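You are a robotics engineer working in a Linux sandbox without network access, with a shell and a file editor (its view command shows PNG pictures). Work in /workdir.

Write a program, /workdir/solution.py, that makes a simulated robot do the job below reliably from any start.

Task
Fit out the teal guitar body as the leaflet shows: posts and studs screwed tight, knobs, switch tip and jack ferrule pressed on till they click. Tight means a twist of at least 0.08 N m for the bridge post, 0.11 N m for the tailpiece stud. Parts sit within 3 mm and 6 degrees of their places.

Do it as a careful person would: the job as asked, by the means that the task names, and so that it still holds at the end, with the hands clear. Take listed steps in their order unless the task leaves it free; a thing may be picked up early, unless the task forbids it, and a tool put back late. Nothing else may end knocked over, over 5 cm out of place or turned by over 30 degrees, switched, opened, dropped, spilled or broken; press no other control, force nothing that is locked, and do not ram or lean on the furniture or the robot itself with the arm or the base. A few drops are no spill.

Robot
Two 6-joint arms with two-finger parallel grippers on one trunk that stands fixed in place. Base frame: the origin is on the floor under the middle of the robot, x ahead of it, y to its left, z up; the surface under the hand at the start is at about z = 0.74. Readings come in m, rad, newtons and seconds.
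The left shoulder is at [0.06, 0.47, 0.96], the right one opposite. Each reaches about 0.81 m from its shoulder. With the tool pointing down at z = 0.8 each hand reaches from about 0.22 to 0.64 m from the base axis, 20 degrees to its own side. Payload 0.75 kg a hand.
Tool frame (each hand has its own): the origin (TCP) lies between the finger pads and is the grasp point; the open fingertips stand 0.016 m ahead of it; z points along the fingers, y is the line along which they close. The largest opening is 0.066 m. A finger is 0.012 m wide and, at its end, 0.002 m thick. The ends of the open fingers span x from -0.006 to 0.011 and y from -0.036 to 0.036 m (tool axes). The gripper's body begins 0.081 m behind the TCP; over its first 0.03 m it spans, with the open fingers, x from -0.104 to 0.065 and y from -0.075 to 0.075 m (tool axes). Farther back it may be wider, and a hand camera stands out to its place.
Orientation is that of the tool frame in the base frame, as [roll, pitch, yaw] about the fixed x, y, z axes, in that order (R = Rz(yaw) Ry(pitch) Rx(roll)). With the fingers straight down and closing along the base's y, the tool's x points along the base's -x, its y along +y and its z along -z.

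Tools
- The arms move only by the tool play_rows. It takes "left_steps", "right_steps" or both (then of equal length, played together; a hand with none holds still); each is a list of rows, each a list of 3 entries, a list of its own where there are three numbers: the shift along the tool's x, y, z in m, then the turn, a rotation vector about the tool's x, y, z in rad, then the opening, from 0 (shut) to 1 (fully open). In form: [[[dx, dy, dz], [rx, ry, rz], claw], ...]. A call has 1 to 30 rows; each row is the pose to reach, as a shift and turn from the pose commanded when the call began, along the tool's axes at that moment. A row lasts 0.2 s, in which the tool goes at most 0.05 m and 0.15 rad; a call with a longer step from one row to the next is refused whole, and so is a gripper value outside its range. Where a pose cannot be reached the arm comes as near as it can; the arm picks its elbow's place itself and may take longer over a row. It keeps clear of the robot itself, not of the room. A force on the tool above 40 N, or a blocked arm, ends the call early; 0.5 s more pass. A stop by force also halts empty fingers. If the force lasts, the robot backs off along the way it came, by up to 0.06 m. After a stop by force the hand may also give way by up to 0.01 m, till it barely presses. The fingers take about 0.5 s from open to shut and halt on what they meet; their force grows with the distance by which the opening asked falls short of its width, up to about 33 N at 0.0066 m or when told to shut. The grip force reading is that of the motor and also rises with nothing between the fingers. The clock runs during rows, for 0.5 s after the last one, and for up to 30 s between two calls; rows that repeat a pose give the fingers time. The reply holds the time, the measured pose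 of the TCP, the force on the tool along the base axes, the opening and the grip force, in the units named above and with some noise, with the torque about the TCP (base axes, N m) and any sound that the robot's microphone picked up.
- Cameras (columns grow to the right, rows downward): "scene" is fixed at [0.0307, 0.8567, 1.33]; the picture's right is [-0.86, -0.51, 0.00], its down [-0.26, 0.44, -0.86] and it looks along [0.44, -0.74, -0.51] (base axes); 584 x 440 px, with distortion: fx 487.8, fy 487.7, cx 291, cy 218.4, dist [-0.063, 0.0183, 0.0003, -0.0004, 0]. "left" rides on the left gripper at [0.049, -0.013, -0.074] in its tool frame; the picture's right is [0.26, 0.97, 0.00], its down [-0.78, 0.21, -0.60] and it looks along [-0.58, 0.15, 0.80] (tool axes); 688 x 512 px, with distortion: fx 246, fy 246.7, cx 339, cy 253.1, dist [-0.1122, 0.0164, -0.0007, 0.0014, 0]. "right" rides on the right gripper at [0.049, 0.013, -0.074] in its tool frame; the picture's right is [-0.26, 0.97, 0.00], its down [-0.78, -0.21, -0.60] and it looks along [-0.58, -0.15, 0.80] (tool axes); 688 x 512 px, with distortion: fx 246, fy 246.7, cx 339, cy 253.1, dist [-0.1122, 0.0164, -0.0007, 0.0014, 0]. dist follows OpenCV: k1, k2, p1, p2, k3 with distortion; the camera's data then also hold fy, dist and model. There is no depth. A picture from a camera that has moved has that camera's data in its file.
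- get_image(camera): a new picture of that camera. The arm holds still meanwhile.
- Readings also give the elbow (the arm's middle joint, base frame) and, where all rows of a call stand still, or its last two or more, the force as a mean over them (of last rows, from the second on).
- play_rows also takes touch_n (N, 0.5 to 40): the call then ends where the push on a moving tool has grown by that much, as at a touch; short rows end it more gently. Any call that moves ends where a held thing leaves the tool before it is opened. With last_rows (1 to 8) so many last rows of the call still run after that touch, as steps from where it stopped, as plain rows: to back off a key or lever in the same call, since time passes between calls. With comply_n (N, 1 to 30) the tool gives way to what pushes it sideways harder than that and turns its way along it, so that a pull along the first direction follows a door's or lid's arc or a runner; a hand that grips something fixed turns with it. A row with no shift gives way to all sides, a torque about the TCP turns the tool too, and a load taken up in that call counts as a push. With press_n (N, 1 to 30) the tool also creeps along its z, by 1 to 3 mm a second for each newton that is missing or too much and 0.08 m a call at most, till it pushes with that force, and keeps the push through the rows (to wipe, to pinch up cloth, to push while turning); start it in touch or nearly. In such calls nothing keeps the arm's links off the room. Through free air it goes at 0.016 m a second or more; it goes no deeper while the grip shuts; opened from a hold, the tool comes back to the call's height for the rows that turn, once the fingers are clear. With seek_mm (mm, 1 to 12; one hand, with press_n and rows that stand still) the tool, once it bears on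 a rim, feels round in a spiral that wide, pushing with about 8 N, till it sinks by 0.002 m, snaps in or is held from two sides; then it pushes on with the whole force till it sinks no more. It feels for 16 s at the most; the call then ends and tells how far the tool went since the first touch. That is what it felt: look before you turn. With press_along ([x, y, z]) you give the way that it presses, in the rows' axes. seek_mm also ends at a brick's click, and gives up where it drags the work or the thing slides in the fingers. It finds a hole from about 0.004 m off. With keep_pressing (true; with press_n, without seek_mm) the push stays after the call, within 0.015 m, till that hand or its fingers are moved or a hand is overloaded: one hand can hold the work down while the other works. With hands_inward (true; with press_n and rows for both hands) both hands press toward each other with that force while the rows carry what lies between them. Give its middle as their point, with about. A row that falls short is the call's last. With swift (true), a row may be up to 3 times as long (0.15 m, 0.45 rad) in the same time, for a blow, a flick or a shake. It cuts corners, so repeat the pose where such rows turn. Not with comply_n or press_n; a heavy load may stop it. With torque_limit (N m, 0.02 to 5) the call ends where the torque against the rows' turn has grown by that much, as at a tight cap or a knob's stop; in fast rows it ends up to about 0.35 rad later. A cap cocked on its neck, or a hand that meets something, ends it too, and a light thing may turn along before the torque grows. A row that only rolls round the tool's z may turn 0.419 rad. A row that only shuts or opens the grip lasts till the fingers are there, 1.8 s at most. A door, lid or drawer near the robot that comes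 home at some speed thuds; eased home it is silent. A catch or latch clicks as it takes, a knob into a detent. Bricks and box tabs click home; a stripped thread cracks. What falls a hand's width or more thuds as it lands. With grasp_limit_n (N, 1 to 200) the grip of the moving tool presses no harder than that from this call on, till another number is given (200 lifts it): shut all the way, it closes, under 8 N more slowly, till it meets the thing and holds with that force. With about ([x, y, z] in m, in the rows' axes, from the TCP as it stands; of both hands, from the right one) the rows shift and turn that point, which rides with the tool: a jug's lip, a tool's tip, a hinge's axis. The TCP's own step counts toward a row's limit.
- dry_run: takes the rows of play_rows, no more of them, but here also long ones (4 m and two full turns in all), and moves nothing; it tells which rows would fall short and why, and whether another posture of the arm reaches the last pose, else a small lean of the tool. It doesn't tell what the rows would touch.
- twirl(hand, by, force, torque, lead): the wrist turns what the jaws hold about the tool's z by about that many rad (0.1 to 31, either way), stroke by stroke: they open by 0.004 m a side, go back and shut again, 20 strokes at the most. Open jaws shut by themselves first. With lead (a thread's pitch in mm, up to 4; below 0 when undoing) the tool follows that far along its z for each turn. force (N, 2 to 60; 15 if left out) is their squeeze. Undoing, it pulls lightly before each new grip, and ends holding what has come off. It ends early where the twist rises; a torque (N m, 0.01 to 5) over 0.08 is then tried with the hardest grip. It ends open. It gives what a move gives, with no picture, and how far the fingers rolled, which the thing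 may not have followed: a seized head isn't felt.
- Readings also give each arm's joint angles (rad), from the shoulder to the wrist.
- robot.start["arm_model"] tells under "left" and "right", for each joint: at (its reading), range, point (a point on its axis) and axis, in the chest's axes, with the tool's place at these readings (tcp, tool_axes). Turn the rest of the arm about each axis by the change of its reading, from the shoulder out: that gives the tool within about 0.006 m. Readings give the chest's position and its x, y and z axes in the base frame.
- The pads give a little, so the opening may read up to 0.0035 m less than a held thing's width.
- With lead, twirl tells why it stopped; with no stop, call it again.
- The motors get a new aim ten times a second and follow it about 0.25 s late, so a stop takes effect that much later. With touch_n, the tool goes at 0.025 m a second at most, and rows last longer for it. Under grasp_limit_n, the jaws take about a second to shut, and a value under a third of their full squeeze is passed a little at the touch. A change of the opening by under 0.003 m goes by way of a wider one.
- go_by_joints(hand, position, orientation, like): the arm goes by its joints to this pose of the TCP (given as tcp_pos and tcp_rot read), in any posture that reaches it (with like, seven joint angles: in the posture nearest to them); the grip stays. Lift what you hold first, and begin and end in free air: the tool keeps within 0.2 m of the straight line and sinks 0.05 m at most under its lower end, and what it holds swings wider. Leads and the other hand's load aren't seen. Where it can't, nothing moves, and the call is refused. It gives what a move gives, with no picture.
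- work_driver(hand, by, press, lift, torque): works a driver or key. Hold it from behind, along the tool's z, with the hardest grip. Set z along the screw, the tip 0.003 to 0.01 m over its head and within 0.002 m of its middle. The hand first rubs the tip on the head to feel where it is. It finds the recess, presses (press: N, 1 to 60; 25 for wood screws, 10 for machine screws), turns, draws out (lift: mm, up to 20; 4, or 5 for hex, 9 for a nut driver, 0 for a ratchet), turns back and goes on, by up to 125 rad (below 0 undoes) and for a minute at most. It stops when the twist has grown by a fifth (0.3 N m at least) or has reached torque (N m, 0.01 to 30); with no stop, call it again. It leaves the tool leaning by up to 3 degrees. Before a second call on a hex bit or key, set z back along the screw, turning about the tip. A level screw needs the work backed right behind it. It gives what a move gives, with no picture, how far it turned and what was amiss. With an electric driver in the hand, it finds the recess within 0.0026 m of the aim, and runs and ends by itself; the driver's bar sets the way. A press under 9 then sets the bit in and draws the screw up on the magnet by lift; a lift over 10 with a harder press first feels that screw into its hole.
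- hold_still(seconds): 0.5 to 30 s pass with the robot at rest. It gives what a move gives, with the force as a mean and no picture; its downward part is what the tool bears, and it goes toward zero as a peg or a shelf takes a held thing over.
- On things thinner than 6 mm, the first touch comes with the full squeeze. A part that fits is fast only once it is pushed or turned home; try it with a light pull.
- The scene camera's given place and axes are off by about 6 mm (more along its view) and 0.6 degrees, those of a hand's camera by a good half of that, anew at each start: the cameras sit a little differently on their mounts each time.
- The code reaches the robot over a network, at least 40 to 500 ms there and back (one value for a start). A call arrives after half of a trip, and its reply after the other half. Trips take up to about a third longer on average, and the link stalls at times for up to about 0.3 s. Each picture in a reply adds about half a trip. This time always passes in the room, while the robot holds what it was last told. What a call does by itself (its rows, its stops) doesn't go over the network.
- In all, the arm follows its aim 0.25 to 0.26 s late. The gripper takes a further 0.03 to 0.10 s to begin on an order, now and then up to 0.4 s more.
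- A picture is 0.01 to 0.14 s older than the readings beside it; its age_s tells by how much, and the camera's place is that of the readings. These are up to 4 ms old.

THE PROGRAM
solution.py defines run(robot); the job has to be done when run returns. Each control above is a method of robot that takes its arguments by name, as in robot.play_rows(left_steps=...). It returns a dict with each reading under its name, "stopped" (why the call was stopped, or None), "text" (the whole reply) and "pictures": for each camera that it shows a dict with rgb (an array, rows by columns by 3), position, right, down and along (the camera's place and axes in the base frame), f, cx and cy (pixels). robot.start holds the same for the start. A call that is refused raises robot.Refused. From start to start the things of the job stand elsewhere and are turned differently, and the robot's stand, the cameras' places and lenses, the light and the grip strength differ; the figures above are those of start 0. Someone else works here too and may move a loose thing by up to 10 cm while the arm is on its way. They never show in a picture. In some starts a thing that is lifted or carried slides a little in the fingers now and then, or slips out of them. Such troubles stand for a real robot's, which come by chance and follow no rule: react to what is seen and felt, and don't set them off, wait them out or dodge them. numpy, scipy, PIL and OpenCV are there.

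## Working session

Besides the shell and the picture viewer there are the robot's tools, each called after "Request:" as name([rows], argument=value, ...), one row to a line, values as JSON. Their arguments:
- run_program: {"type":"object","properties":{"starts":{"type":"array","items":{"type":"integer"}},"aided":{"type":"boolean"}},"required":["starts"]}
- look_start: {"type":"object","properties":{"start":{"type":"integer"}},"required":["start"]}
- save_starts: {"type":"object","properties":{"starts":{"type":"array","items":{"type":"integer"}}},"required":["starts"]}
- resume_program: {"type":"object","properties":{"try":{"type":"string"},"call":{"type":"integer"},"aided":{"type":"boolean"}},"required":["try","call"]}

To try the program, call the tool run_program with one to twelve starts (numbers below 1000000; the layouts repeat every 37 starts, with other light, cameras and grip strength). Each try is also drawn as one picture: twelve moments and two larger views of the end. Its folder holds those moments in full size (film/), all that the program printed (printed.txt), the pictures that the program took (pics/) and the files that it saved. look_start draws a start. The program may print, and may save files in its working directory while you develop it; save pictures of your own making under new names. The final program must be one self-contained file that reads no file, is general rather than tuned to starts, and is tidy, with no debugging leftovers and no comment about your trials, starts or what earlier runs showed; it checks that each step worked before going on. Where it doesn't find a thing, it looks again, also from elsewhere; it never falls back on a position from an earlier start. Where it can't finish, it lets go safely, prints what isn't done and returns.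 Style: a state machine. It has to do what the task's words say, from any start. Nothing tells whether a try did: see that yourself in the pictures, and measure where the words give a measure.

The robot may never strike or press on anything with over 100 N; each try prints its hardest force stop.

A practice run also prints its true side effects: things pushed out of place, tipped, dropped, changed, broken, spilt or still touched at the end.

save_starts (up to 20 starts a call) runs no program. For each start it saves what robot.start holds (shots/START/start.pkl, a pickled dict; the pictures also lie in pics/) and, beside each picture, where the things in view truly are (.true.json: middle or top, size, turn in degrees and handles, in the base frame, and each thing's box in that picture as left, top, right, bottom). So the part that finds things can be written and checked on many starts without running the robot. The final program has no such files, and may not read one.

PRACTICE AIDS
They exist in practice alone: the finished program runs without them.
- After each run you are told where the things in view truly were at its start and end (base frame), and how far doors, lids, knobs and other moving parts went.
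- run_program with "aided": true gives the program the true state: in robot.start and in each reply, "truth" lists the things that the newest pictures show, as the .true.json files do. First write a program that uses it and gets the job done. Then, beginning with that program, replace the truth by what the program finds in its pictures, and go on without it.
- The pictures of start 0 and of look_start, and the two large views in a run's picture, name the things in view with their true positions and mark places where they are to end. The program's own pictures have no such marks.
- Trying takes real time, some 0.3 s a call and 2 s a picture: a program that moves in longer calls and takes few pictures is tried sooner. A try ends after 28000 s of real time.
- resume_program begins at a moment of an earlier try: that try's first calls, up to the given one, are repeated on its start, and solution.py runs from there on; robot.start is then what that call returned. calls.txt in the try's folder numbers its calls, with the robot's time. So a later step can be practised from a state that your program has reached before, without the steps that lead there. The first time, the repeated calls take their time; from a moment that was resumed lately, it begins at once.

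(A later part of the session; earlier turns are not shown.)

```bash
cd /workdir/dev; cat src/d_parts.py
```

```text
# ---------------------------------------------------------------- the parts

@dataclass
class Grip:
    """Where the fingertips go on a part (mm), its width there, and the heading of the tool's x."""
    point: tuple
    width: float
    heading: float = 0.0
    cost: float = 0.0
    seats: bool = True          # whether the part can be seated when held so


@dataclass(eq=False)
class Kind:
    name: str
    shape: Shape
    face: float                 # the height in mm of the level edges by which it is spotted
    period: float               # the turn after which it looks the same; 0 for a round part
    grips: list
    support: float              # the share of its edges that a clear sighting confirms
    light: tuple = (0, 9)       # the range of its brightness against its surroundings
    yellow: tuple = (-9, 9)     # the range of its yellowness
    shelf: float = TABLE        # the height on which it is laid out
    squeeze: float = 200        # the hardest grip in N; a thin part would spring from a full one
    waists: tuple = ()          # the heights and widths in mm by which a stepped part can be gripped when it lies

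    @cached_property
    def height(self):
        return self.shape.corners[:, 2].max()

    @cached_property
    def radius(self):
        return norm(self.shape.corners[:, :2], axis=1).max()

    @cached_property
    def middle(self):
        return UP * self.height / 2

    @cached_property
    def filling(self):
        """Points all through the solid."""
        corners = self.shape.corners
        points = np.random.default_rng(0).uniform(corners.min(0), corners.max(0), (1500, 3))
        return points[self.shape.holds(points, -0.4)][:250]

    @cached_property
    def cloud(self):
        """Points on the edges and within, close enough that no pin fits between them."""
        points = np.r_[self.shape.corners, self.shape.table[:, :3], self.filling]
        return points[np.unique(points // (4 * MM), axis=0, return_index=True)[1]]

    @cached_property
    def turns(self):
        """The turns that leave it as it was."""
        return np.array([spun(angle) for angle in np.arange(0, 2 * np.pi - 1e-6, self.period or np.pi / 12)])

    def attitudes(self):
        """Turns that bring each of its distinct sides to the top."""
        for tilt in np.radians(np.arange(0, 181, 15)):
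            count = 2 * round(np.sin(tilt) * self.period / np.radians(30))
            for turn in np.linspace(0, self.period, max(1, count), endpoint=False):
                yield rot_y(tilt) @ rot_z(turn)


def pickup_shape(dot_weight):
    shape = Shape().box((37.6, 69.6), (0, 24), weights=(0.4, 0.4, 0)).loop(rectangle((36.4, 67.8)), 24.8)
    for x in (-9, 9):
        for y in np.arange(-2.5, 3) * 10.3:
            shape.circle(2.35, 25, (x, y), dot_weight)
    return shape


def ring_shape():
    shape, outside, window = Shape(), rectangle((46.7, 89.7)), rectangle((39.2, 71.2))
    for side in (1, -1):
        shape.box((3.75, 89.7), (0, 8), (side * 21.475, 0), (0, 0, 0))
        shape.box((46.7, 9.25), (0, 8), (0, side * 40.225), (0, 0, 0))
    for corner in outside:
        shape.line((*corner, 0), (*corner, 8), 0.4)
    return shape.loop(outside, 8).loop(outside, 0, 0.4).loop(window, 8).loop(window, 0, 0.4)


def bridge_shape():
    shape = Shape().box((12.9, 91.2), (0, 9.9), weights=(0.3, 0.3, 1))
    for k in np.arange(-2.5, 3):
        shape.box((5.7, 8.9), (9.9, 11), (1.4 * k, 10.25 * k), (0.4, 0, 0.2))
        shape.box((1.5, 6), (11, 13), (1.4 * k, 10.25 * k), (0, 0, 0))
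    return shape.circle(3.2, 9.9, (0, 37), 2).circle(3.2, 9.9, (0, -37), 2)


def tailpiece_shape():
    shape = Shape().box((16.8, 101.7), (0, 4.1), weights=(1, 1, 0.7))
    shape.box((17.5, 58), (4.1, 9.3), weights=(0.2, 0.3, 0.5)).box((13, 54), (9.3, 11.5), weights=(0, 0, 0))
    return shape.circle(4.9, 4.1, (0, 41)).circle(4.9, 4.1, (0, -41))


def guard_shape():
    outline = [(-72.1, 23.7), (-75.6, 3.6), (-76.9, -6.3), (-76, -12.6), (-72.9, -18.2), (-66.3, -21.5), (-57.1, -21.8),
               (-47.1, -19.7), (-37.2, -17.3), (-25.7, -16), (-14.2, -15.5), (-2.8, -16.1), (8.6, -17.4), (20.1, -19.7),
               (31.5, -22), (42.9, -23.5), (54.3, -24.1), (64.3, -22.9), (70.3, -20.1), (74.9, -15.6), (77.3, -9.1),
               (77.3, -2.1), (74.6, 7.7), (68.3, 23.7)]
    shape = Shape(spacing=2).box((154, 47.5), (0, 2.9), weights=(0, 0, 0)).loop(outline, 3, change=BRIGHTER)
    return shape.circle(2.6, 3, (-55, 2.5), 2).circle(2.6, 3, (55, -2.5), 2)


def knob_shape():
    shape = Shape().cone((12.3, 11.45), (0, 14.2), weights=(0.7, 1, 0.8)).circle(3.2, 0, weight=2)
    return shape.cone(7.6, (14.2, 15.3), weights=(0, 0, 1))


def post_shape():
    shape = Shape().cone(3.8, (0, 11.5), weights=(0.2, 0.5, 0)).cone(9.6, (11.5, 18.6), weights=(0.2, 0.3, 1))
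    return shape.cone(2.2, (18.6, 29.1), weights=(0, 0.7, 0.7))


def stud_shape():
    shape = Shape().cone(3.9, (0, 16.6), weights=(0.5, 1, 0))
    return shape.cone(8.4, (16.6, 30.7), weights=(1, 1, 0)).circle(8.2, 30.8)


def ferrule_shape():
    shape = Shape().cone(6, (0, 11.3), weights=(0.2, 0.3, 0))
    return shape.cone(9.6, (11.3, 20), weights=(0.2, 0.3, 1)).circle(2.9, 20, change=DARKER)


class TipShape(Shape):
    """A cone under a dome."""

    RADIUS, CENTRE = 5.4, 13 * UP

    def __init__(self):
        super().__init__()
        self.cone((4.3, self.RADIUS), (0, 13), weights=(1, 1, 0)).cone((self.RADIUS, 2), (13, 18), weights=(0, 0, 0))

    def outlines(self, eye):
        sight = (eye / MM - self.CENTRE) / norm(eye / MM - self.CENTRE)
        normals = around(1, 24)[:, :2] @ np.linalg.svd(sight[None])[2][1:]
        normals = self.RADIUS * normals[normals[:, 2] > -0.2]
        return super().outlines(eye) + [self.rows(self.CENTRE + normals, np.cross(sight, normals) * np.pi / 12, 1)]


def washer_shape():
    return Shape().cone(16.7, (0, 1.6), weights=(0.2, 0, 1)).circle(6.4, 1.6)


def rack_shape():
    shape = Shape(spacing=3).box((34, 170), (0, 20), weights=(0.3, 0, 0.4))
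    for y in (-66, -22, 22, 66):
        shape.circle(4.2, 20, (0, y), 2, DARKER)
    return shape


def tray_shape():
    """The tray with its holders, in the frame of the pickguard that lies on it."""
    shape = Shape().box((172, 142), (-17, -11), (0, -40)).box((11, 64), (-11, 0), (-36, -2))
    shape.box((11, 64), (-11, 0), (36, -2)).cone(12, (-11, 3), (53, -80))
    return shape.cone(4, (-11, 5), (0, -80)).cone(9, (-11, -1), (-58, -80))


def bar_grips(width, z, offset):
    return [Grip((0, y, z), width, np.pi / 2, abs(y) / 20) for y in (0, -offset, offset)]


GENTLE = 7.5    # a grip in N with which the fingers shut slowly
SILVERY, GOLDEN = (-9, 0.17), (0.33, 9)
POST = Kind("bridge post", post_shape(), 18.6, 0, [Grip((0, 0, 12.5), 19)], 0.75, yellow=SILVERY,
            waists=((15, 19), (4, 7.6)))
STUD = Kind("tailpiece stud", stud_shape(), 31, 0, [Grip((0, 0, 20), 17)], 0.75, yellow=GOLDEN,
            waists=((23.5, 17), (7, 7.8)))
FERRULE = Kind("jack ferrule", ferrule_shape(), 20, 0, [Grip((0, 0, 16), 20)], 0.75, yellow=SILVERY,
               waists=((15.5, 20), (4, 12)))
TIP = Kind("switch tip", TipShape(), 13, 0, [Grip((0, 0, 6), 10)], 0.72, (0.75, 9), (-9, 0.35))
VOLUME_KNOB = Kind("amber knob", knob_shape(), 14.75, 0, [Grip((0, 0, 4), 24)], 0.75, yellow=GOLDEN)
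TONE_KNOB = Kind("black knob", knob_shape(), 14.75, 0, [Grip((0, 0, 4), 24)], 0.75, (0, 0.8), (-9, 0.25))
WASHER = Kind("switch washer", washer_shape(), 1.6, 0, [Grip((0, 0, -1.3), 33)], 0.8, (0.95, 9),
              shelf=TABLE + 16 * MM, squeeze=GENTLE)
GUARD = Kind("pickguard", guard_shape(), 3, 2 * np.pi, [Grip((-12, 4, -0.6), 39, turn) for turn in (0, np.pi)], 0.8,
             shelf=TABLE + 17 * MM)
BLACK_PICKUP = Kind("black pickup", pickup_shape(0.6), 25, np.pi, bar_grips(38, 17.5, 22), 0.65, (0, 0.6))
SILVER_PICKUP = Kind("silver pickup", pickup_shape(0.1), 25, np.pi, bar_grips(38, 17.5, 22), 0.6, (0.7, 9), SILVERY)
RING = Kind("pickup ring", ring_shape(), 8, np.pi,
            bar_grips(47, 2, 30) + [Grip((0, y, 2), 9, 0, 2, False) for y in (-40.3, 40.3)], 0.8, (0.85, 9))
BRIDGE = Kind("bridge", bridge_shape(), 9.9, np.pi, bar_grips(14, 2.5, 24), 0.75, yellow=(-9, 0.3))
TAILPIECE = Kind("tailpiece", tailpiece_shape(), 4.1, np.pi, bar_grips(18, 2.5, 20), 0.7, yellow=GOLDEN)
RACK = Kind("rack", rack_shape(), 20, np.pi, [], 0.7)
TRAY = tray_shape()


class Fixing(Enum):
    LAID = auto()       # it only lies in its place
    GUIDED = auto()     # it slides into or over something
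    PRESSED = auto()
    SCREWED = auto()


@dataclass
class Thread:
    """The height (mm) of a screw's base where the thread begins, the twist (N m) that is tight, and how to turn it."""
    start: float
    torque: float
    grip: Grip
    pitch: float = 1.25


@dataclass(eq=False)
class Step:
    """A part's place on the body, and the heights (mm) of its base where it meets its seat and when it is home."""
    kind: Kind
    at: tuple
    entry: float
    home: float
    fixing: Fixing
    thread: Thread = None

    @property
    def leeway(self):
        """How many mm over its home a part may seem to stand that is in its seat but not fast yet."""
        return 2.7 + (self.thread.start - self.home if self.thread else 5 * (self.fixing is Fixing.PRESSED))

    def seat(self, height=None):
        return frame(np.array([*self.at, self.home if height is None else height]) * MM)

    def standing(self, pose):
        """How many mm over its home the part stands at a pose in the body's frame; infinite if it is off its seat."""
        kind = self.kind
        x, y, z = (apply(pose, kind.middle) - apply(self.seat(), kind.middle)) / MM
        turn = abs(wrapped(yaw_of(pose), kind.period)) if kind.period else 0
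        return z if np.hypot(x, y) < 2.6 and tilt_of(pose) < 0.1 and turn < 0.06 and z > -4 else np.inf


LEAFLET = [
    *(Step(POST, at, 0, -11.2, Fixing.SCREWED, Thread(-6, 0.08, Grip((0, 0, 14.2), 20))) for at in POST_HOLES),
    Step(TAILPIECE, np.mean(STUD_HOLES, 0), 0, 0, Fixing.LAID),
    *(Step(STUD, at, 4.6, -11.8, Fixing.SCREWED, Thread(-4, 0.11, Grip((0, 0, 26.5), 17))) for at in STUD_HOLES),
    Step(BRIDGE, np.mean(POST_HOLES, 0), 17.6, 6.7, Fixing.GUIDED),
    Step(BLACK_PICKUP, CAVITIES[0], 0, -15, Fixing.GUIDED),
    Step(SILVER_PICKUP, CAVITIES[1], 0, -15, Fixing.GUIDED),
    *(Step(RING, at, 9.5, 0, Fixing.GUIDED) for at in CAVITIES),
    Step(GUARD, np.mean(GUARD_PINS, 0), 5.9, 0, Fixing.GUIDED),
    Step(FERRULE, JACK_HOLE, 0, -11.5, Fixing.PRESSED),
    Step(WASHER, SWITCH, 3.9, 0, Fixing.GUIDED),
    Step(TIP, SWITCH, 14.5, 5.7, Fixing.PRESSED),
    *(Step(TONE_KNOB, at, 11.5, 2.3, Fixing.PRESSED) for at in TONE_POTS),
    *(Step(VOLUME_KNOB, at, 11.5, 2.3, Fixing.PRESSED) for at in VOLUME_POTS),
]


# ---------------------------------------------------------------- spotting parts

class Patch:
    """A level rectangle of the room as a raster whose cells are a whole number of mm wide."""

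    def __init__(self, low, high, coarseness=1):
        self.low, self.coarseness, self.cell = np.array(low, float), coarseness, coarseness * MM
        self.size = tuple(cv2.getOptimalDFTSize(round(n)) for n in (np.array(high) - low) / self.cell)

    def spectrum(self, shots, height):
        """The transform of the edges on which the shots agree at a height, as complex numbers of doubled direction."""
        fine = np.moveaxis(np.indices(np.multiply(self.size, self.coarseness)), 0, -1) - (self.coarseness - 1) / 2
        points = np.dstack([self.low + fine * MM, np.full(fine.shape[:2], height)]).astype(np.float32)
        total, weights = 0, 3.0
        for shot in shots:
            pixels, sight = shot.project(points), shot.camera[:3, 3] - points
            seen = cv2.erode(shot.shows(pixels).astype(np.uint8), np.ones((3, 3)))
            weight = seen * (sight[..., 2] / (sight ** 2).sum(2)) ** 4
            image = cv2.GaussianBlur(sample(shot.image, pixels), (0, 0), 0.7)
            edges = ((cv2.Sobel(image, -1, 0, 1) / 8 + 1j * cv2.Sobel(image, -1, 1, 0) / 8) ** 2).sum(2)
            total = total + weight * edges / (abs(edges) + cv2.GaussianBlur(abs(edges), (0, 0), 2) + 4.0 ** 2)
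            weights = weights + weight
        edges = (total / weights).reshape(self.size[0], self.coarseness, self.size[1], -1).mean((1, 3))
        return fft2((edges - 0.8 * gaussian_filter(edges, 4)).astype(np.complex64))

    def matches(self, spectra, points, tangents, weights, span):
        """For each turn of some edges, as seen from above, the map of how well they match."""
        for yaw in np.arange(0, span + 1e-6, 2.5 * self.cell / norm(points[:, :2], axis=1).max()):
            cells = (points @ rot_z(yaw).T / self.cell).round().astype(int)
            normals = (tangents[:, 1] - 1j * tangents[:, 0]) * np.exp(1j * yaw)
            template = np.zeros(self.size, np.complex64)
            np.add.at(template, (cells[:, 0], cells[:, 1]), weights * normals ** 2 / (abs(normals) + 1e-9))
            template /= np.maximum(abs(template), self.cell)
            yield yaw, ifft2(spectra * fft2(template / abs(template).sum() ** 0.6).conj()).real

    def peaks(self, scores, count):
        """The cells and places of the highest peaks of a map."""
        cells = np.argwhere((scores == cv2.dilate(scores, np.ones((13, 13)))) & (scores > 0.1))
        cells = sorted(map(tuple, cells), key=lambda cell: -scores[cell])[:count]
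        return [(cell, self.low + np.array(cell) * self.cell) for cell in cells]


def spot_upright(shots, patch, kind, floor):
    """The likeliest poses of parts of a kind that stand upright on a floor."""
    table = kind.shape.edges(UP)
    weights = table[:, 9] * (abs(table[:, 2] / MM - kind.face) < 0.6)
    spectrum = patch.spectrum(shots, floor + kind.face * MM)
    best, yaws = np.zeros(patch.size, np.float32), np.zeros(patch.size)
    for yaw, scores in patch.matches(spectrum, table[:, :3], table[:, 3:6], weights, kind.period):
        yaws[scores > best], best = yaw, np.maximum(best, scores)
    return [frame((*place, floor), rot_z(yaws[cell])) for cell, place in patch.peaks(best, 4 if kind.period else 8)]


def spot_fallen(shots, kind, relief):
    """Likely poses of a part that may lie anyhow, best first. Its looks from all sides are matched to each shot."""
    coarseness = int(1 + kind.radius / 0.035)
    views = [(shot, Patch(shot.camera[:2, 3] - (0.09, 0.12), shot.camera[:2, 3] + (0.15, 0.12), coarseness), level)
             for shot in shots for level in np.linspace(TABLE, FACE, 3) + kind.height / 2]
    spectra, guesses = np.array([patch.spectrum([shot], level) for shot, patch, level in views]), []
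    for attitude in kind.attitudes():
        table = kind.shape.evened().edges(kind.middle + attitude[2])
        points, tangents = (table[:, :3] - kind.middle) @ attitude.T, table[:, 3:6] @ attitude.T
        best, yaws = np.zeros(spectra.shape, np.float32), np.zeros(spectra.shape, np.float32)
        for yaw, scores in views[0][1].matches(spectra, points, tangents, table[:, 9], 2 * np.pi):
            yaws[scores > best], best = yaw, np.maximum(best, scores)
        for (shot, patch, level), scores, turns in zip(views, best, yaws):
            for cell, place in patch.peaks(scores, 2):
                sight = (shot.camera[:3, 3] - (*place, level)) / norm(shot.camera[:3, 3] - (*place, level))
                axes = rot(np.cross(UP, sight)) @ rot_z(turns[cell]) @ attitude
                pose = frame((*place, level), axes) @ frame(-kind.middle)
                shifts = np.arange(-16, 17, 2)[:, None] * MM * sight
                lowest = np.argmax(relief.buries(apply(pose, kind.filling) + shifts[:, None]) < 0.05)
                if lowest:
                    guesses.append((scores[cell], shifted(pose, shifts[lowest])))
    return [pose for _, pose in sorted(guesses, key=lambda guess: -guess[0])]


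def colours_at(shots, points):
    """The colours of some points in the shots that show them, and one grey in case that none does."""
    colours = [sample(shot.image, pixels)[shot.shows(pixels)] for shot in shots for pixels in [shot.project(points)]]
    return np.concatenate([*colours, [(128, 0, 0)]]) + (1, 0, 0)


def colour_misfit(shots, kind, pose):
    """How far the colour at a pose lies outside the ranges of a kind, even with the places left out that glare."""
    outer = kind.filling[norm(kind.filling[:, :2], axis=1) > (0 if kind.period else 0.7 * kind.radius)]
    colours = colours_at(shots, apply(pose, outer))
    dull = colours[colours[:, 0] <= max(215, np.percentile(colours[:, 0], 15))]
    beside = np.median(colours_at(shots, pose[:3, 3] + around(kind.radius + 15 * MM))[:, 0])
    light, _, yellow = np.array([np.median(some, axis=0) for some in (colours, dull)]).T
    return min(sum(abs(value - np.clip(value, *limits))
                   for value, limits in ((light / beside, kind.light), (yellow / light, kind.yellow))))
```

```bash
cd /workdir/dev; cat src/g_plan.py; cat t24.py; cat off.py; cat devlog.py
```

```text
# ---------------------------------------------------------------- the way of a part to its seat

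SPARE = 11 * MM     # by how much the fingers open beyond a part's width


@dataclass
class Grasp:
    tool: np.ndarray    # the tool's pose in the part's frame
    width: float
    opening: float
    cost: float = 0.0
    seats: bool = False
    give: np.ndarray = field(default_factory=frame)     # how the shutting fingers move the part, in the tool's frame


def grasp_on(kind, grip, pitch, roll, skew):
    """The tool leans about the line on which it closes by the pitch, and across it by the roll.

    A bar that is taken with a skew turns square to the pads as they shut.
    """
    axes = rot_z(grip.heading) @ rot_x(roll) @ rot_y(pitch) @ DOWN
    along_pad = FINGER_OFFSET - (kind.height < 4 * MM) * np.clip(20 * axes[2, 0], -3, 3) * MM
    depth = (5.5 if kind.waists else 3) * MM
    tool = frame((np.array(grip.point) + 3 * UP) * MM, axes) @ frame((-along_pad, 0, depth - FINGERTIP))
    span = (grip.width + 20 * abs(np.sin(skew))) / np.cos(skew) * MM
    half = min(FULL_GAP, span + SPARE) / 2
    lowest = apply(tool, PAD_END + list(product((-4.9 * MM, 4.9 * MM), (-half, half), [0])))[:, 2].min()
    lift = (min(grip.point[2], 3) if roll else grip.point[2]) * MM - lowest
    if kind.waists:
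        lift = min(lift, (kind.face - 4) * MM - apply(tool, PAD_END)[2])
    tool = shifted(tool, UP * lift)
    bite = kind.height - apply(tool, PAD_END)[2] - abs(np.sin(roll)) * grip.width * MM / 2
    hopeless = roll and bite < 3 * MM or span > FULL_GAP - 6 * MM
    cost = np.inf if hopeless else grip.cost + 1.5 * bool(roll or skew) + 12 * (roll ** 2 + skew ** 2)
    seats = grip.seats and not (roll or skew) and (abs(pitch) < 0.65 or bool(kind.waists))
    skewed = twisted(tool, np.eye(6)[5] * skew, apply(tool, PAD_END - 10 * MM * UP))
    return Grasp(skewed, grip.width * MM, 2 * half, cost, seats, inverse(tool) @ skewed)


def grasps_on(kind):
    slant = np.radians(11) * (kind.period == np.pi)
    rolls, skews = (np.unique(slant * np.arange(-count, count + 1)) for count in (2, 5))
    choices = product(kind.grips, np.radians(np.arange(-48, 49, 4)), rolls, skews)
    return [grasp for grasp in (grasp_on(kind, *choice) for choice in choices) if grasp.cost < np.inf]


def rescue_grasps(kind):
    """Grasps from all sides, for a part that has fallen over or is hemmed in."""
    middle = kind.middle[2] / MM
    # How many mm deep and aside the fingertips come down, their turn about the part's axis, and what that costs.
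    ways = ((4, 0, 0, 1), (1.5, 0, 0, 4), (2.5, -4, 0, 5), (2.5, 4, 0, 5),
            (-1, 0, 0, 14), (-1, 0, -0.09, 15), (-1, 0, 0.09, 15))
    for grip, pitch, (depth, aside, turn, cost) in product(kind.grips, np.radians(np.arange(0, 360, 8)), ways):
        pinches = [(*waist, 0) for waist in kind.waists or [(middle, grip.width)]] + [(middle, 2 * middle, np.pi / 2)]
        for rank, (height, width, side) in enumerate(pinches):
            axes = rot_z(grip.heading + turn) @ rot_x(side) @ rot_y(pitch) @ DOWN
            tool = frame(np.array([*grip.point[:2], height]) * MM, axes) @ frame(depth * MM * UP - PAD_END)
            if (depth > 0 or not rank) and not kind.shape.holds(apply(tool, hand_points(width * MM)), -1.6).any():
                give = frame((0, -aside * MM, 0))
                yield Grasp(tool @ give, width * MM, width * MM + SPARE, cost + grip.cost + 3 * rank, give=give)


def release(kind, grasp):
    """The pose on a floor in which a part is let go: as upright as the hand allows, unless it would topple back."""
    tool = grasp.tool
    if lean_of(tool) < np.pi / 4:
        return np.eye(4)
    axis, corners = np.cross(UP, tool[:3, 2] + 1e-6), kind.shape.corners
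    angles = lean_of(tool) + np.radians(np.arange(-45, 46, 3))
    turns = Rotation.from_rotvec(np.outer(angles, axis / norm(axis))).as_matrix()
    energies = -((corners - kind.filling.mean(0)) @ turns[:, 2].T).min(0)
    axes = turns[np.argmax(np.diff(energies, append=1) > 0)]
    lowest = (np.r_[corners, apply(tool, hand_points(grasp.opening))] @ axes[2]).min()
    return frame(-axes @ kind.middle * (1, 1, 0) - lowest * UP, axes)


HEADINGS = np.radians(np.arange(0, 360, 15))


@dataclass
class Place:
    """A pose of a part, the cost of setting it down there, and for each heading the further cost if it topples."""
    pose: np.ndarray
    cost: float = 0.0
    toppling: tuple = (0,) * len(HEADINGS)


class Route:
    """The places where a part can be set down and taken anew, each with the cost of going on from there."""

    REGRASP, HOPELESS = 4.0, 25.0
    # Where to set a part down, on which floor, how many spots to try, and the costs of standing or laying it there.
    STAGES = [((0.37, 0), FACE, 3, 0, 30), ((0.37, 0), TABLE, 2, 3, 30),
              ((0.46, 0.36), TABLE, 2, 1, 5), ((0.46, -0.33), TABLE, 2, 1, 5)]

    def __init__(self, bench, part, step):
        self.bench, self.kind, self.relief = bench, part.kind, bench.relief(but=part)
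        self.start, self.seat = Place(part.pose), Place(bench.body @ step.seat())
        self.stages, self.grasps = list(self.find_stages(part)), grasps_on(part.kind)
        seating = [grasp for grasp in self.grasps if grasp.seats]
        at_seat = self.costs(self.seat, seating)
        at_stages = np.array([self.costs(stage, seating) for stage in self.stages])
        retaking = at_stages + [grasp.cost for grasp in seating] + self.REGRASP
        self.onward = np.full(len(self.stages), np.inf)
        for _ in range(3):
            remainder = np.minimum(at_seat, (at_stages + self.onward[:, None, None]).min(0))
            self.onward = (retaking + remainder).min((1, 2)) + [stage.cost for stage in self.stages]
        if tilt_of(part.pose) > 0.1 or self.costs(self.start, self.grasps).min() > self.HOPELESS:
            self.grasps += rescue_grasps(part.kind)

    def find_stages(self, part):
        """Free level places: in the middle, where both hands reach, and roomy ones at the sides."""
        body, kind = self.bench.body, self.kind
        spots = np.array(list(product(body[0, 3] + np.arange(-0.17, 0.1, 0.008), np.arange(-0.46, 0.46, 0.008), [0])))
        spots[:, 2] = self.bench.floors(spots)
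        rough = self.bench.relief(but=part)
        for hollow in BODY.hollows:
            rough.add(apply(body, hollow) + 2 * MM * UP)
        yaws = np.arange(0, kind.period or 0.1, np.pi / 6)
        for yaw, (anchor, floor, count, standing, laying) in product(yaws, self.STAGES):
            poses = np.array([frame(spot, rot_z(yaw)) for spot in spots[spots[:, 2] == floor]])
            poses = poses[rough.depths(kind.cloud * (1, 1, 0), poses)[:, 2] < 0.7 * MM]
            crowding = sum(rough.overlap(around(kind.radius + room, 24), poses) > MM for room in (0, 0.012, 0.024))
            distances = norm((poses[:, :2, 3] - anchor) * (0.6, 1), axis=1)
            near = poses[np.argsort(distances + 0.1 * abs(anchor[1]) * crowding)]
            for _ in range(count if kind.period else 2 * count):
                yield from (Place(pose, standing, laying + self.righting(pose)) for pose in near[:1])
                near = near[norm(near[:, :2, 3] - near[:1, :2, 3], axis=1) > 30 * MM]

    def righting(self, pose):
        """For each heading, the cost of getting at the top end of a part that has toppled about that way."""
        tool = frame(8 * MM * UP, rot_y(np.pi / 4) @ rot_x(np.pi)) @ frame(-PAD_END)
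        tools = np.array([frame(pose[:3, 3], rot_z(heading)) for heading in HEADINGS]) @ tool
        costs = np.min([arm.strain(tools) for arm in self.bench.arms], 0) + self.relief.cost(hand_points(0.03), tools)
        return gaussian_filter1d(np.minimum(costs, self.HOPELESS), 1.5, mode="wrap")

    def ease(self, arm, place, poses, tools, opening):
        """The cost of holding the part at each of an array of poses in the frame of a place."""
        poses = place.pose @ poses
        tools, headings = poses @ tools, np.arctan2(poses[..., 1, 2], poses[..., 0, 2])
        costs = arm.strain(tools) + 6 * lean_of(tools) ** 2 + 40 * tools[..., 2, 1] ** 2 * (not self.kind.period)
        costs += np.interp(headings, HEADINGS, place.toppling, period=2 * np.pi) * (poses[..., 2, 2] < np.cos(0.15))
        fine = (costs < np.inf) & (lean_of(tools) < 0.95)
        if fine.any():
            costs[fine] += self.relief.cost(hand_points(opening), tools[fine])
        return np.where(fine, costs, np.inf)

    def costs(self, place, grasps, releases=None):
        """For each arm and grasp, the cost of holding the part at a place, or in its pose of release there."""
        poses = self.kind.turns[:, None] @ np.array(releases or [np.eye(4)] * len(grasps))
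        tools, openings = np.array([grasp.tool for grasp in grasps]), np.array([grasp.opening for grasp in grasps])
        costs = np.zeros((2, len(grasps)))
        for (n, arm), opening in product(enumerate(self.bench.arms), set(openings)):
            these = openings == opening
            costs[n, these] = self.ease(arm, place, poses[:, these], tools[these], opening).min(0)
        return costs

    def ways_on(self, grasps):
        """For the seat and each stage, for each arm and each grasp, the cost of the whole way by that place."""
        releases = [release(self.kind, grasp) for grasp in grasps]
        tilts = np.array([tilt_of(pose) for pose in releases])
        return np.array([self.costs(self.seat, grasps) + [0 if grasp.seats else np.inf for grasp in grasps]]
                        + [self.costs(stage, grasps, releases) + onward + 12 * tilts
                           for stage, onward in zip(self.stages, self.onward)])

    def easiest(self, arm, place, grasp, pose=np.eye(4)):
        """The easiest to hold among the part's equal poses in the frame of a place."""
        poses = self.kind.turns @ pose
        return poses[self.ease(arm, place, poses, grasp.tool, grasp.opening).argmin()]

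    def first_grasp(self, fumbles):
        """The arm and the grasp to begin with, unlike the tool poses that have failed, and the cost of the way."""
        taking = self.costs(self.start, self.grasps) + [grasp.cost for grasp in self.grasps]
        tools = self.start.pose @ self.kind.turns[:, None] @ np.array([grasp.tool for grasp in self.grasps])
        for fumble in fumbles:
            taking += 8 * np.maximum(0, 1 - norm((tools - fumble) * (2, 2, 2, 70), axis=(2, 3))).max(0)
        order = np.argsort(taking.min(0))
        handy = [n for rank, n in enumerate(order) if rank < 120 or self.grasps[n].seats]
        costs = taking[:, handy] + self.ways_on([self.grasps[n] for n in handy]).min(0)
        side, best = np.unravel_index(costs.argmin(), costs.shape)
        arm, grasp = self.bench.arms[side], self.grasps[handy[best]]
        return arm, replace(grasp, tool=self.easiest(arm, self.start, grasp) @ grasp.tool), costs.min()

    def nudge(self):
        """For a bar that lies crosswise far out: the arm and the two ends of a push that turns it; else None."""
        kind, (arm, _) = self.kind, self.bench.reach(self.start.pose[:3, 3])
        outward = (self.start.pose[:3, 3] - arm.linkage.shoulder) * (1, 1, 0)
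        pose = max(self.start.pose @ kind.turns, key=lambda each: each[:3, 0] @ outward)
        end = np.copysign(26 * MM, pose[:3, 1] @ outward)
        tools = np.array([pose @ frame((x, end, 7 * MM), rot_y(2.2 - 4.1 * (norm(outward) + x)) @ DOWN)
                          for x in (np.array([-14, 22]) - kind.grips[0].width / 2) * MM]) @ frame(-PAD_END)
        costs = arm.strain(tools) + self.relief.cost(hand_points(0), tools)
        crosswise = kind.period == np.pi and tilt_of(pose) < 0.1 and pose[:3, 0] @ outward > 0.65
        return (arm, *tools) if crosswise and costs.max() < self.HOPELESS else None

    def destination(self, arm, hold, seats):
        """The best place to which to bring the part as it is held, and its pose in the frame of that place."""
        grasp = Grasp(inverse(hold), arm.gap, arm.gap + SPARE, seats=seats)
        best = self.ways_on([grasp])[:, self.bench.arms.index(arm), 0]
        if seats and best[0] <= best.min() + 1:
            return self.seat, self.easiest(arm, self.seat, grasp)
        stage = self.stages[best[1:].argmin()]
        return stage, self.easiest(arm, stage, grasp, release(self.kind, grasp))


# rerun searches and scrutinies of logs with the present code: t24.py run[:call,call] ...
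from off import *
import off,re
def show(kind,r):
    D=[]
    for f in r:
        if all(norm(apply(f.pose, kind.middle) - apply(g.pose, kind.middle)) > .01 or f.pose[:3, 2] @ g.pose[:3, 2] < .9 for g in D): D.append(f)
    return ' '.join('e%.0f/%.2f(%d,%d,%d)t%d' % (f.evidence, f.support, *(apply(f.pose, kind.middle) / MM), np.degrees(tilt_of(f.pose))) for f in D[:2])
for arg in sys.argv[1:]:
    run,_,only=arg.partition(':'); shots(run,0,1); L,out=off._c[run]; txt=open('/workdir/runs/%s/out.txt'%run).read()
    for m in re.finditer(r'   weigh#(\d+) (.*)',txt):
        n=int(m.group(1)); tag=out[n][0]['tag']
        if only and str(n) not in only.split(',') or not only and tag!='SCRUTINISE': continue
        ns=[k for k in sorted(out) if k<=n][-3 if tag=='SCRUTINISE' else -4:]; S=[shot_at(out,k) for k in ns]; j=job_at(run,ns[0]); b=j.bench; kind=KINDS[re.findall(r'STEP \d+ (.*) #',txt[:m.start()])[-1]]
        B=out[n][2]['body']; b.calibration.state[:4]=np.r_[B[:3,3],yaw_of(B)]; P=out[n][2]['parts']; b.parts=[Part(KINDS[k],p) for k,p,_ in (P[:-1] if tag=='SCRUTINISE' else P)]
        if tag=='SEARCH': spot=np.mean([out[k][2]["T"][:2,3] for k in ns],0)-(.03,0); r=b.suspects(S,spot,kind,2.8)
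        else:
            part = Part(kind, tidied(kind, j.suspects[0].pose)); g=[f.pose for f in j.suspects if norm(apply(f.pose, kind.middle) - part.middle) < kind.radius + 10 * MM][:25]
            r=b.weigh(S,kind,g+[part.pose @ twisted(np.eye(4), np.eye(6)[4] * turn, kind.middle) for turn in HEADINGS[::2]],3.6)
        new=show(kind,r); old=m.group(2)
        if only or new.split(' ')[0]!=old.split(' ')[0]: print(run,n,tag,kind.name,'\n   old',old[:110],'\n   new',new,flush=True)
# offline helpers: job_at(run, call), shots(run, calls)
import io, zlib, time
from v import *
import common
class Up(pickle.Unpickler):
    def persistent_load(s, p): return {'k': lambda v: KINDS[v], 's': lambda v: LEAFLET[v], 'r': lambda v: None, 'n': lambda v: None, 'c': lambda v: getattr(common, v)}[p[0]](p[1])
def job_at(run, call):
    S = pickle.load(open(glob.glob('/workdir/runs/' + run)[0] + '/snaps.pkl', 'rb')); n = max(k for k in S if k <= call)
    return Up(io.BytesIO(zlib.decompress(S[n][1]))).load()
_c = {}
def shots(run, a, b):
    if run not in _c: _c.clear(); _c[run] = shots_of(run)
    L, out = _c[run]
    return [shot_at(out, n) for n in sorted(out) if a < n <= b and out[n][2]]
def truths(run, a, b, name):
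    L, out = _c[run]; name = {'amber knob': 'volume knob', 'black knob': 'tone knob', 'bridge': 'guitar bridge', 'silver pickup': 'neck pickup', 'black pickup': 'bridge pickup', 'pickguard': 'white pickguard'}.get(name, name); T = {}
    for l in L:
        if a < l['n'] <= b:
            for t in l['reply'].get('truth') or []:
                if t['name'] == name: T[tuple(np.round(t['centre'], 2))] = t
    return list(T.values())


# ---- development hooks
import pickle, time, traceback, builtins, io, base64, zlib
np.set_printoptions(linewidth=200, suppress=True, precision=1)
_out = open('out.txt', 'w')
def print(*a, **k): builtins.print(*a, **k, file=_out, flush=True)
U = np.array([1e3] * 3 + [57.3] * 3)
KINDS = {k.name: k for gs in Bench.SIDES.values() for ks in gs for k in ks}
RESUME = None
class Log:
    def __init__(s, robot): s.r = robot; s.L = []; s.Refused = robot.Refused; s.start = robot.start; s.last = robot.start; s.tag = ''; s.npic = 0; s.n0 = 0; s.snaps = {}
    @property
    def n(s): return s.n0 + len(s.L)
    def __getattr__(s, n):
        def f(**k):
            t = time.time(); r = getattr(s.r, n)(**k)
            rr = dict(r, pictures={a: {c: d for c, d in b.items() if c != 'rgb'} for a, b in r.get('pictures', {}).items()})
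            s.L.append(dict(name=n, n=s.n + 1, args=k, reply=rr, wall=time.time() - t, tag=s.tag, before={a: b for a, b in s.last.items() if a not in ('pictures', 'text', 'arm_model', 'truth')}, notes=[]))
            if 'left_tcp_pos' in r: s.last = r
            else: s.npic += 1
            extra = [l for l in r['text'].split('\n') if not l.startswith(('left_', 'right_', 'chest', 'time', 'left joints allow', 'right joints allow', 'stops so far')) and l.strip() and n != 'get_image' and 'truth' not in l]
            if extra: print('   !#%d %s:' % (s.n, n), ' / '.join(extra)[:500].replace('; the commanded pose is now the measured one', ';M'))
            return r
        return f
    def note(s, **k):
        if s.L: s.L[-1]['notes'].append(k)
    def save(s): pickle.dump(s.L, open('log.pkl', 'wb')); pickle.dump(s.snaps, open('snaps.pkl', 'wb'))
class Pk(pickle.Pickler):
    def persistent_id(s, o):
        if isinstance(o, Kind): return ('k', o.name)
        if isinstance(o, Step): return ('s', ALL.index(o))
        if isinstance(o, Log): return ('r', 0)
        if isinstance(o, Route): return ('n', 0)
        if isinstance(o, type) and globals().get(o.__name__) is o and o.__module__ == Job.__module__: return ('c', o.__name__)
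class Up(pickle.Unpickler):
    def persistent_load(s, p): return {'k': lambda v: KINDS[v], 's': lambda v: ALL[v], 'r': lambda v: LOG, 'n': lambda v: None, 'c': lambda v: globals()[v]}[p[0]](p[1])
ALL = list(LEAFLET)
def snap(job):
    job.bench.readings.pop('pictures', None); job.bench.readings.pop('truth', None); b = io.BytesIO(); Pk(b).dump(job); return zlib.compress(b.getvalue())
def wrap(cls, name, after):
    f = getattr(cls, name)
    def g(self, *a, **k):
        r = f(self, *a, **k); after(self, r, *a, **k); return r
    setattr(cls, name, g)
def wrap_state(st):
    f = getattr(Job, st.name.lower())
    def g(self):
        global JOB
        JOB = self
        LOG.snaps.setdefault(LOG.n, (st.name, snap(self))); LOG.tag = st.name
        if st.name != 'NEXT_STEP': print(' %s #%d t%.0f' % (st.name, LOG.n, LOG.last['time']))
        r = f(self)
        if st.name == 'NEXT_STEP' and r.name in ('PLAN', 'REACH_SCREW'): print('STEP', ALL.index(self.step), self.step.kind.name, '#%d t%.0f' % (LOG.n, LOG.last['time'])); LOG.save()
        if st.name == 'SURVEY': print('  body', self.bench.calibration.state[:4] * U[:4])
        return r
    setattr(Job, st.name.lower(), g)
def lean(T): return np.degrees(np.arccos(np.clip(-T[2, 2], -1, 1)))
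def hooks():
    global search_shape
    for st in State:
        if st.name != 'END': wrap_state(st)
    wrap(Bench, 'look', lambda s, r, arm, **k: LOG.note(camera=r.camera, T=arm.pose, gap=arm.gap, body=s.body, parts=[(p.kind.name, p.pose, bool(p.step)) for p in s.parts]))
    _learn = Calibration.learn
    def learn(s, arm, read, seen, info):
        d = (s.body() @ inverse(seen) - s.true_pose(arm, read))[:3, 3] / MM; _learn(s, arm, read, seen, info); print('   cal#%d' % LOG.n, d)
    Calibration.learn = learn
    _ss = search_shape
    def search_shape(shots, shape, pose, *a, **k):
        f = _ss(shots, shape, pose, *a, **k); nm = [n for n, kk in KINDS.items() if kk.shape.corners is shape.corners]
        print('   fit#%d %.2f' % (LOG.n, f.support), twist_between(pose, f.pose) * U); LOG.note(kind=nm[0] if nm else None, pose=f.pose, guess=pose, support=f.support); return f
    wrap(Bench, 'gather', lambda s, r, shots, patch, kinds: [print('   missing', kind.name) for kind in kinds if s.missing(kind)])
    def weighed(s, r, shots, kind, guesses, ev):
        D = []
        for f in r:
            if all(norm(apply(f.pose, kind.middle) - apply(g.pose, kind.middle)) > .01 or f.pose[:3, 2] @ g.pose[:3, 2] < .9 for g in D): D.append(f)
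        print('   weigh#%d' % LOG.n, ' '.join('e%.0f/%.2f(%d,%d,%d)t%d' % (f.evidence, f.support, *(apply(f.pose, kind.middle) / MM), np.degrees(tilt_of(f.pose))) for f in D[:3]), truth(JOB, r and apply(r[0].pose, kind.middle)[:2].tolist()))
        if r: LOG.note(kind=kind.name, pose=r[0].pose, support=r[0].support)
    wrap(Bench, 'weigh', weighed)
    wrap(Route, 'first_grasp', lambda s, r, fu: print('   plan', r[0].name, 'cost %.1f gcost %.1f lean %.0f seats %d' % (r[2], r[1].cost, lean(r[1].tool), r[1].seats), apply(r[1].tool, PAD_END) / MM, 'places', len(s.stages), 'width %.0f' % (r[1].width / MM)))
    def dest(s, r, arm, hold, seats):
        P = r[0].pose @ r[1]; print('   dest', int(r[0] is s.seat), P[:3, 3] / MM, 'tilt %.0f lean %.0f cost %.1f stretch %.3f' % (np.degrees(tilt_of(P)), lean(P @ inverse(hold)), s.ease(arm, r[0], r[1][None], inverse(hold), arm.gap + SPARE)[0], arm.linkage.stretch(P @ inverse(hold))))
    wrap(Route, 'destination', dest)
    def show(tag): return lambda s, r, *a, **k: print('    %s%s' % (tag, np.array(a, float)), (s.error() * U)[[0, 1, 2, 5]], 'F', s.arm.reading('contact_force').round().astype(int))
    wrap(Load, 'sink', show('sink')); wrap(Load, 'stir', show('stir'))
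    wrap(Load, 'settle', lambda s, r, *a: print('    settled#%d' % LOG.n, r))
    _insp = Load.inspect
    def inspect(s):
        h = s.hold; r = _insp(s); print('   inspect', r, twist_between(h, s.hold) * U); return r
    Load.inspect = inspect
    wrap(Arm, 'roll', lambda s, r, a, *aa, **k: print('    roll#%d %.2f' % (LOG.n, a), not r, (JOB.load.error() * U)[:3], 'tip', -s.miss(JOB.load.goal(JOB.load.level), FINGERTIP * UP)[:3] / MM, 'lvl %.1f gap %.1f lag %.1f T %.2f' % (JOB.load.level, s.gap / MM, rot_vector((inverse(s.read()) @ s.command)[:3, :3])[2] * 1e3, s.reading('wrist_torque')[2]), 'Fz %d' % s.reading('contact_force')[2], truth(JOB)))
    wrap(Arm, 'grip', lambda s, r, o, **k: o < MM and print('    gap %.1f' % (s.gap / MM), s.reading('grip_force')))
    wrap(Arm, 'travel', lambda s, r, goal, *a: print('    travel#%d' % LOG.n, s.miss(goal)[:3] / MM, 'gap %.1f' % (s.gap / MM)))
def run(robot):
    global LOG
    LOG = Log(robot); t = time.time(); hooks(); job = None
    try:
        if RESUME:
            LOG.n0, st, blob = pickle.loads(base64.b64decode(RESUME)); job = Up(io.BytesIO(zlib.decompress(blob))).load()
            job.bench.readings.update({k: v for k, v in robot.start.items() if k != 'pictures'}); resumed(job)
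            if st not in ('NEXT_STEP', 'PLAN', 'SEARCH', 'RECHECK', 'SCRUTINISE', 'WITHDRAW'): job.route = Route(job.bench, job.part, job.step)
            job.run(State[st])
        else: job = Job(LOG); job.run()
    except Exception: print(traceback.format_exc()[-1500:]); builtins.print(traceback.format_exc()[-400:])
    finally:
        LOG.save(); m = 'calls %d pics %d sim %.0f wall %.0f cpu %.0f mem %d left %s' % (LOG.n, LOG.npic, LOG.last['time'], time.time() - t, time.process_time(), __import__('resource').getrusage(0).ru_maxrss // 1024, [ALL.index(s) for s in job.steps_left()] if job else '?'); print(m); builtins.print(m)
def resumed(job): pass
TN = {'amber knob': 'volume knob', 'black knob': 'tone knob', 'bridge': 'guitar bridge', 'silver pickup': 'neck pickup', 'black pickup': 'bridge pickup', 'pickguard': 'white pickguard'}
def truth(job, c=None):
    c = c or (job.bench.body @ job.step.seat())[:2, 3]; n = job.step.kind.name
    T = [t for l in LOG.L[:-4:-1] for t in l['reply'].get('truth') or [] if t['name'] == TN.get(n, n) and norm(np.array(t['centre'][:2]) - c) < .025]
    return 'yaw %d tilt %d foot %d' % (T[0]['yaw'], T[0]['tilt'], T[0]['foot_top_z'][0] * 1e3 + .5) if T else ''
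```

```bash
cd /workdir/dev; sed -n 100,187p src/c_body.py; cat y25.py; cat y26.py; cat s.py; ls /workdir/runs | tail -60 | tr '\n' ' '
```

```text
    pairs += [((side * 203, up), (side * 226, up), 0) for side in (1, -1) for up in range(10, 290, 14)]
    points = np.array([(on_leaflet(*inner), on_leaflet(*outer) + off) for inner, outer, off in pairs]).reshape(-1, 3)
    whiteness = [shot.image[..., 0] - 3 * norm(shot.image[..., 1:], axis=2) for shot in shots]
    maps = [(shot, np.clip(white - 100, -60, 60) * shot.free) for shot, white in zip(shots, whiteness)]
    return cover(maps, points, np.tile([1, -1], len(pairs)), frame((body[0, 3] + 0.25, body[1, 3], TABLE)))


def search_body(shot, guess, pivot):
    """Fits the body to a shot whose camera is known only roughly."""
    start, best, dice = cover_teal(shot, guess), Fit(guess), np.random.default_rng(0)
    for attempt in range(16):
        scatter = dice.normal(size=6) * (4 * MM, 4 * MM, 10 * MM, 0.04, 0.04, 0.02) * min(attempt, 1)
        rough = fit_shape([shot], BODY, twisted(start, scatter), looseness(20, 6), (16, 16, 12, 9, 6, 6, 4, 3))
        fit = fit_shape([shot], BODY, rough.pose, looseness(20, 6), (3, 2, 1.5), pivot)
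        best = max(best, fit, key=lambda each: each.support)
        if best.support > 0.78:
            break
    return best


BODY = BodyShape()


# ---------------------------------------------------------------- calibration

class Calibration:
    """A Kalman filter over the body's place and the errors of both arms.

    An arm's errors are its joints' offsets, the twist of its base, the twist of its hand,
    the stretch of its two long links and the give of its forearm.
    """

    ARM = np.array([25, 6, 7, 50, 45, 45, 1.5, 1.5, 0.5, 4, 4, 1, 0.3, 0.3, 0.9, 2, 2, 2, 2.5, 2.5, 40]) * 1e-3
    BODY = np.array([0.1, 0.1, 0.0002, 0.3])
    UNMODELLED = np.diag(np.repeat([0.25 * MM, 0.001], 3) ** 2)
    PLACES = {"left": slice(4, 25), "right": slice(25, 46)}

    def __init__(self, body):
        self.state = np.r_[body[:3, 3], yaw_of(body), np.zeros(42)]
        self.spread = np.diag(np.r_[self.BODY, self.ARM, self.ARM] ** 2)

    def body(self, state=None):
        state = self.state if state is None else state
        return frame(state[:3], rot_z(state[3]))

    def true_pose(self, arm, read, state=None):
        errors = (self.state if state is None else state)[self.PLACES[arm.name]]
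        q = arm.linkage.joints(read)
        tool, points, axes = arm.linkage.chain(q)
        offsets = errors[:6] + np.eye(6)[3] * errors[20] * np.cross(tool[:3, 3] - points[3], axes[3])[2]
        pose = twisted(arm.linkage.tool(q + offsets) @ inverse(tool) @ read, errors[6:12], points[0])
        pose = shifted(pose, errors[18:20] @ np.diff(points[1:4], axis=0))
        return pose @ frame(errors[12:15], rot(errors[15:18]))

    def read_pose(self, arm, true):
        read = true
        for _ in range(5):
            read = read @ inverse(self.true_pose(arm, read)) @ true
        return read

    def misfit(self, arm, read, seen, state):
        """The twist from the modelled tool to the tool that sees the body so, and its slopes."""
        def twist(values):
            return twist_between(self.true_pose(arm, read, values), self.body(values) @ inverse(seen))
        here = twist(state)
        return here, np.array([twist(state + step) - here for step in np.eye(len(state)) * 1e-6]).T / 1e-6

    def doubt(self, arm, read):
        """The covariance of the body's pose against the tool, about the tool's origin."""
        seen = inverse(self.true_pose(arm, read)) @ self.body()
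        slopes = self.misfit(arm, read, seen, self.state)[1]
        return slopes @ self.spread @ slopes.T + self.UNMODELLED

    def learn(self, arm, read, seen, information):
        """Takes in the body's pose as it was seen in the tool's frame."""
        noise, state = 3 * np.linalg.inv(information + looseness(100, 30)) + self.UNMODELLED, self.state
        for _ in range(3):
            misfit, slopes = self.misfit(arm, read, seen, state)
            gain = self.spread @ slopes.T @ np.linalg.inv(slopes @ self.spread @ slopes.T + noise)
            state = self.state - gain @ (misfit + slopes @ (self.state - state))
        kept = np.eye(len(state)) - gain @ slopes
        self.state, self.spread = state, kept @ self.spread @ kept.T + gain @ noise @ gain.T
        self.spread[self.PLACES[arm.name], self.PLACES[arm.name]] += np.diag((0.004 * self.ARM) ** 2)

    def loosen_body(self, distance):
        self.spread[:4, :4] += np.diag(np.array([1, 1, 0, 5]) * distance) ** 2


_sv = Job.survey
def survey(self):
    r = _sv(self)
    T = [t for l in LOG.L for t in l['reply'].get('truth') or [] if t['name'] == 'neck pickup'][0]['centre']
    K = {(.489, -.503): [11, 13, 14, 15], (.33, -.268): [11, 13], (.5, -.461): [2, 6]}
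    keep = K[min(K, key=lambda p: norm(np.array(T[:2]) - p))]
    _left = Job.steps_left
    Job.steps_left = lambda s: [x for x in _left(s) if ALL.index(x) in keep]
    return r
Job.survey = survey
_sv = Job.survey
def survey(self):
    r = _sv(self)
    T = [t for l in LOG.L for t in l['reply'].get('truth') or [] if t['name'] == 'neck pickup'][0]['centre']
    K = {(.443, -.263): [6], (.5, -.461): [2]}
    keep = K[min(K, key=lambda p: norm(np.array(T[:2]) - p))]
    _left = Job.steps_left
    Job.steps_left = lambda s: [x for x in _left(s) if ALL.index(x) in keep]
    kind = ALL[keep[0]].kind; part = [p for p in self.bench.parts if p.kind is kind][0]; arm = self.bench.arms[1]
    out = (part.middle - arm.linkage.shoulder) * (1, 1, 0); r0 = norm(out); out /= r0
    goal = (.685 if keep == [6] else .703) + .012 * (LOG.last['time'] * 7.7 % 1); print('inject to r', goal)
    tool = frame(part.pose[:3, 3], rot_z(np.arctan2(out[1], out[0]))) @ frame(np.array([-kind.grips[0].width / 2 - 14, 0, 7]) * MM, rot_y(-0.5) @ DOWN) @ frame(-PAD_END)
    arm.grip(.045); arm.travel(tool, self.bench.relief(), hand_points(.045), .015)
    arm.slide(arm.aim(shifted(tool, out * (goal - r0 + .013))), step=.004); arm.rise(.04, way=-tool[:3, 2])
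    part.pose = shifted(part.pose, out * (goal - r0))
    return r
Job.survey = survey
_se = Job.search
Job.search = lambda s: State.WITHDRAW if LOG.last['time'] > 450 else _se(s)
# s.py run... : one line per step
import sys,re,glob
for run in sys.argv[1:]:
  for d in sorted(glob.glob('/workdir/runs/'+run+'*')):
    print('==',d.split('/')[-1]); line='survey'; st=''; ang=0; nstir=0
    def flush():
        global ang,nstir,line
        if nstir>3: line+='(stir%d)'%nstir
        nstir=0
    for l in open(d+'/out.txt'):
        w=l.split()
        if not w: continue
        if w[0]=='STEP': flush(); print(line); line='%s %s'%(w[1],w[-2]); ang=0; st=''
        elif l.startswith(' ') and not l.startswith('  ') and w[0].isupper():
            flush(); prev=st; st=w[0]
            c={'PLAN':'','APPROACH':'','TAKE':'','CARRY':'','SET_DOWN':' D','INSERT':' I','PRESS':'p','PUSH_HOME':' PUSH','REACH_SCREW':' R','RUN_DOWN':'','TIGHTEN':' T','VERIFY':' V','SEARCH':' S'+w[1],'SURVEY':'','SCRUTINISE':' SC','RECHECK':' RC','NUDGE':' NUDGE','WITHDRAW':' W'}.get(st,' '+st)
            if st=='TIGHTEN' and prev=='RUN_DOWN': line+=' %.1f'%ang
            line+=c
        elif w[0]=='plan': line+=' %s%s'%(w[1][0].upper(),w[7])+('(c%s)'%w[3] if float(w[3])>12 else '')
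        elif w[0]=='dest': line+='>' if w[1]=='1' else ('f' if ' 78' in l.split(']')[0][-8:] else 't')+(w[w.index('tilt')+1] if w[w.index('tilt')+1]!='0' else '')
        elif w[0]=='inspect' and w[1]=='False': line+='?'
        elif w[0].startswith('stir'): nstir+=1
        elif w[0].startswith('settled') and w[1]=='False': line+='~'
        elif w[0].startswith('roll#') and float(w[1])<0:
            ang-=float(w[1])
            if st=='TIGHTEN': line+='%.2f'%-float(w[1])
        elif w[0].startswith('fit#') and (st=='VERIFY' or st=='APPROACH' and float(w[1])<.5): line+=('%s,' if st=='VERIFY' else '(f%s)')%w[1][2:]
        elif w[0].startswith('cal#') and st!='SURVEY':
            v=[abs(float(x)) for x in re.findall(r'-?[\d.]+',l.split('[')[1])]
            if max(v)>1.6: line+='(cal%.1f)'%max(v)
        elif w[0]=='see' and st=='SURVEY' and 'tip' in l and ' 0 ' in l: line+=' tip '+' '.join(w[5:7])
        elif w[0]=='inject': line+=' @@'
        elif w[0]=='missing': line+=' -'+w[-1]
        elif w[0].startswith('weigh') and st=='SCRUTINISE': line+=':'+(re.sub(r'\(.*\)','',w[1]) if len(w)>1 else 'no')+(('=t'+w[w.index('tilt')+1]) if 'tilt' in w else '')
        elif w[0]=='body': line+=' '+' '.join(w)
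        elif w[0].startswith('!#'):
            if 'torque grew' in l: line+='!'
            elif 'snap' in l and 'stopped' not in l: line+='*'
            elif 'left the tool' in l: line+=' {SLIP%s}'%w[0][1:]
            elif 'passed its limit' in l: line+=' {F%s%s}'%(w[w.index('at')+1],w[0][1:])
            else: line+=' {'+l.strip()[1:110].replace('play_rows: ','').replace('stopped in row','row')+'}'
        elif not l.startswith(' ') and not l.startswith('Not done'): line+=' | '+l.strip()[:150]
    print(line)
027_start84 027_start86 027_start87 028_start112 028_start120 028_start122 028_start128 028_start74 028_start89 028_start94 028_start95 028_start96 028_start97 029_start24 029_start25 029_start26 029_start27 029_start28 029_start29 029_start30 029_start31 029_start32 029_start33 030_start24 030_start25 030_start27 030_start28 030_start29 030_start31 030_start32 030_start33 030_start61 030_start64 031_start101 031_start24 031_start27 031_start32 031_start61 031_start64 031_start69 031_start98 032_start10 032_start106 032_start121 032_start32 032_start47 033_start10 033_start106 033_start32 033_start47 034_start135 034_start136 034_start137 034_start138 034_start139 034_start140 034_start141 034_start142 034_start143 034_start144 
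```

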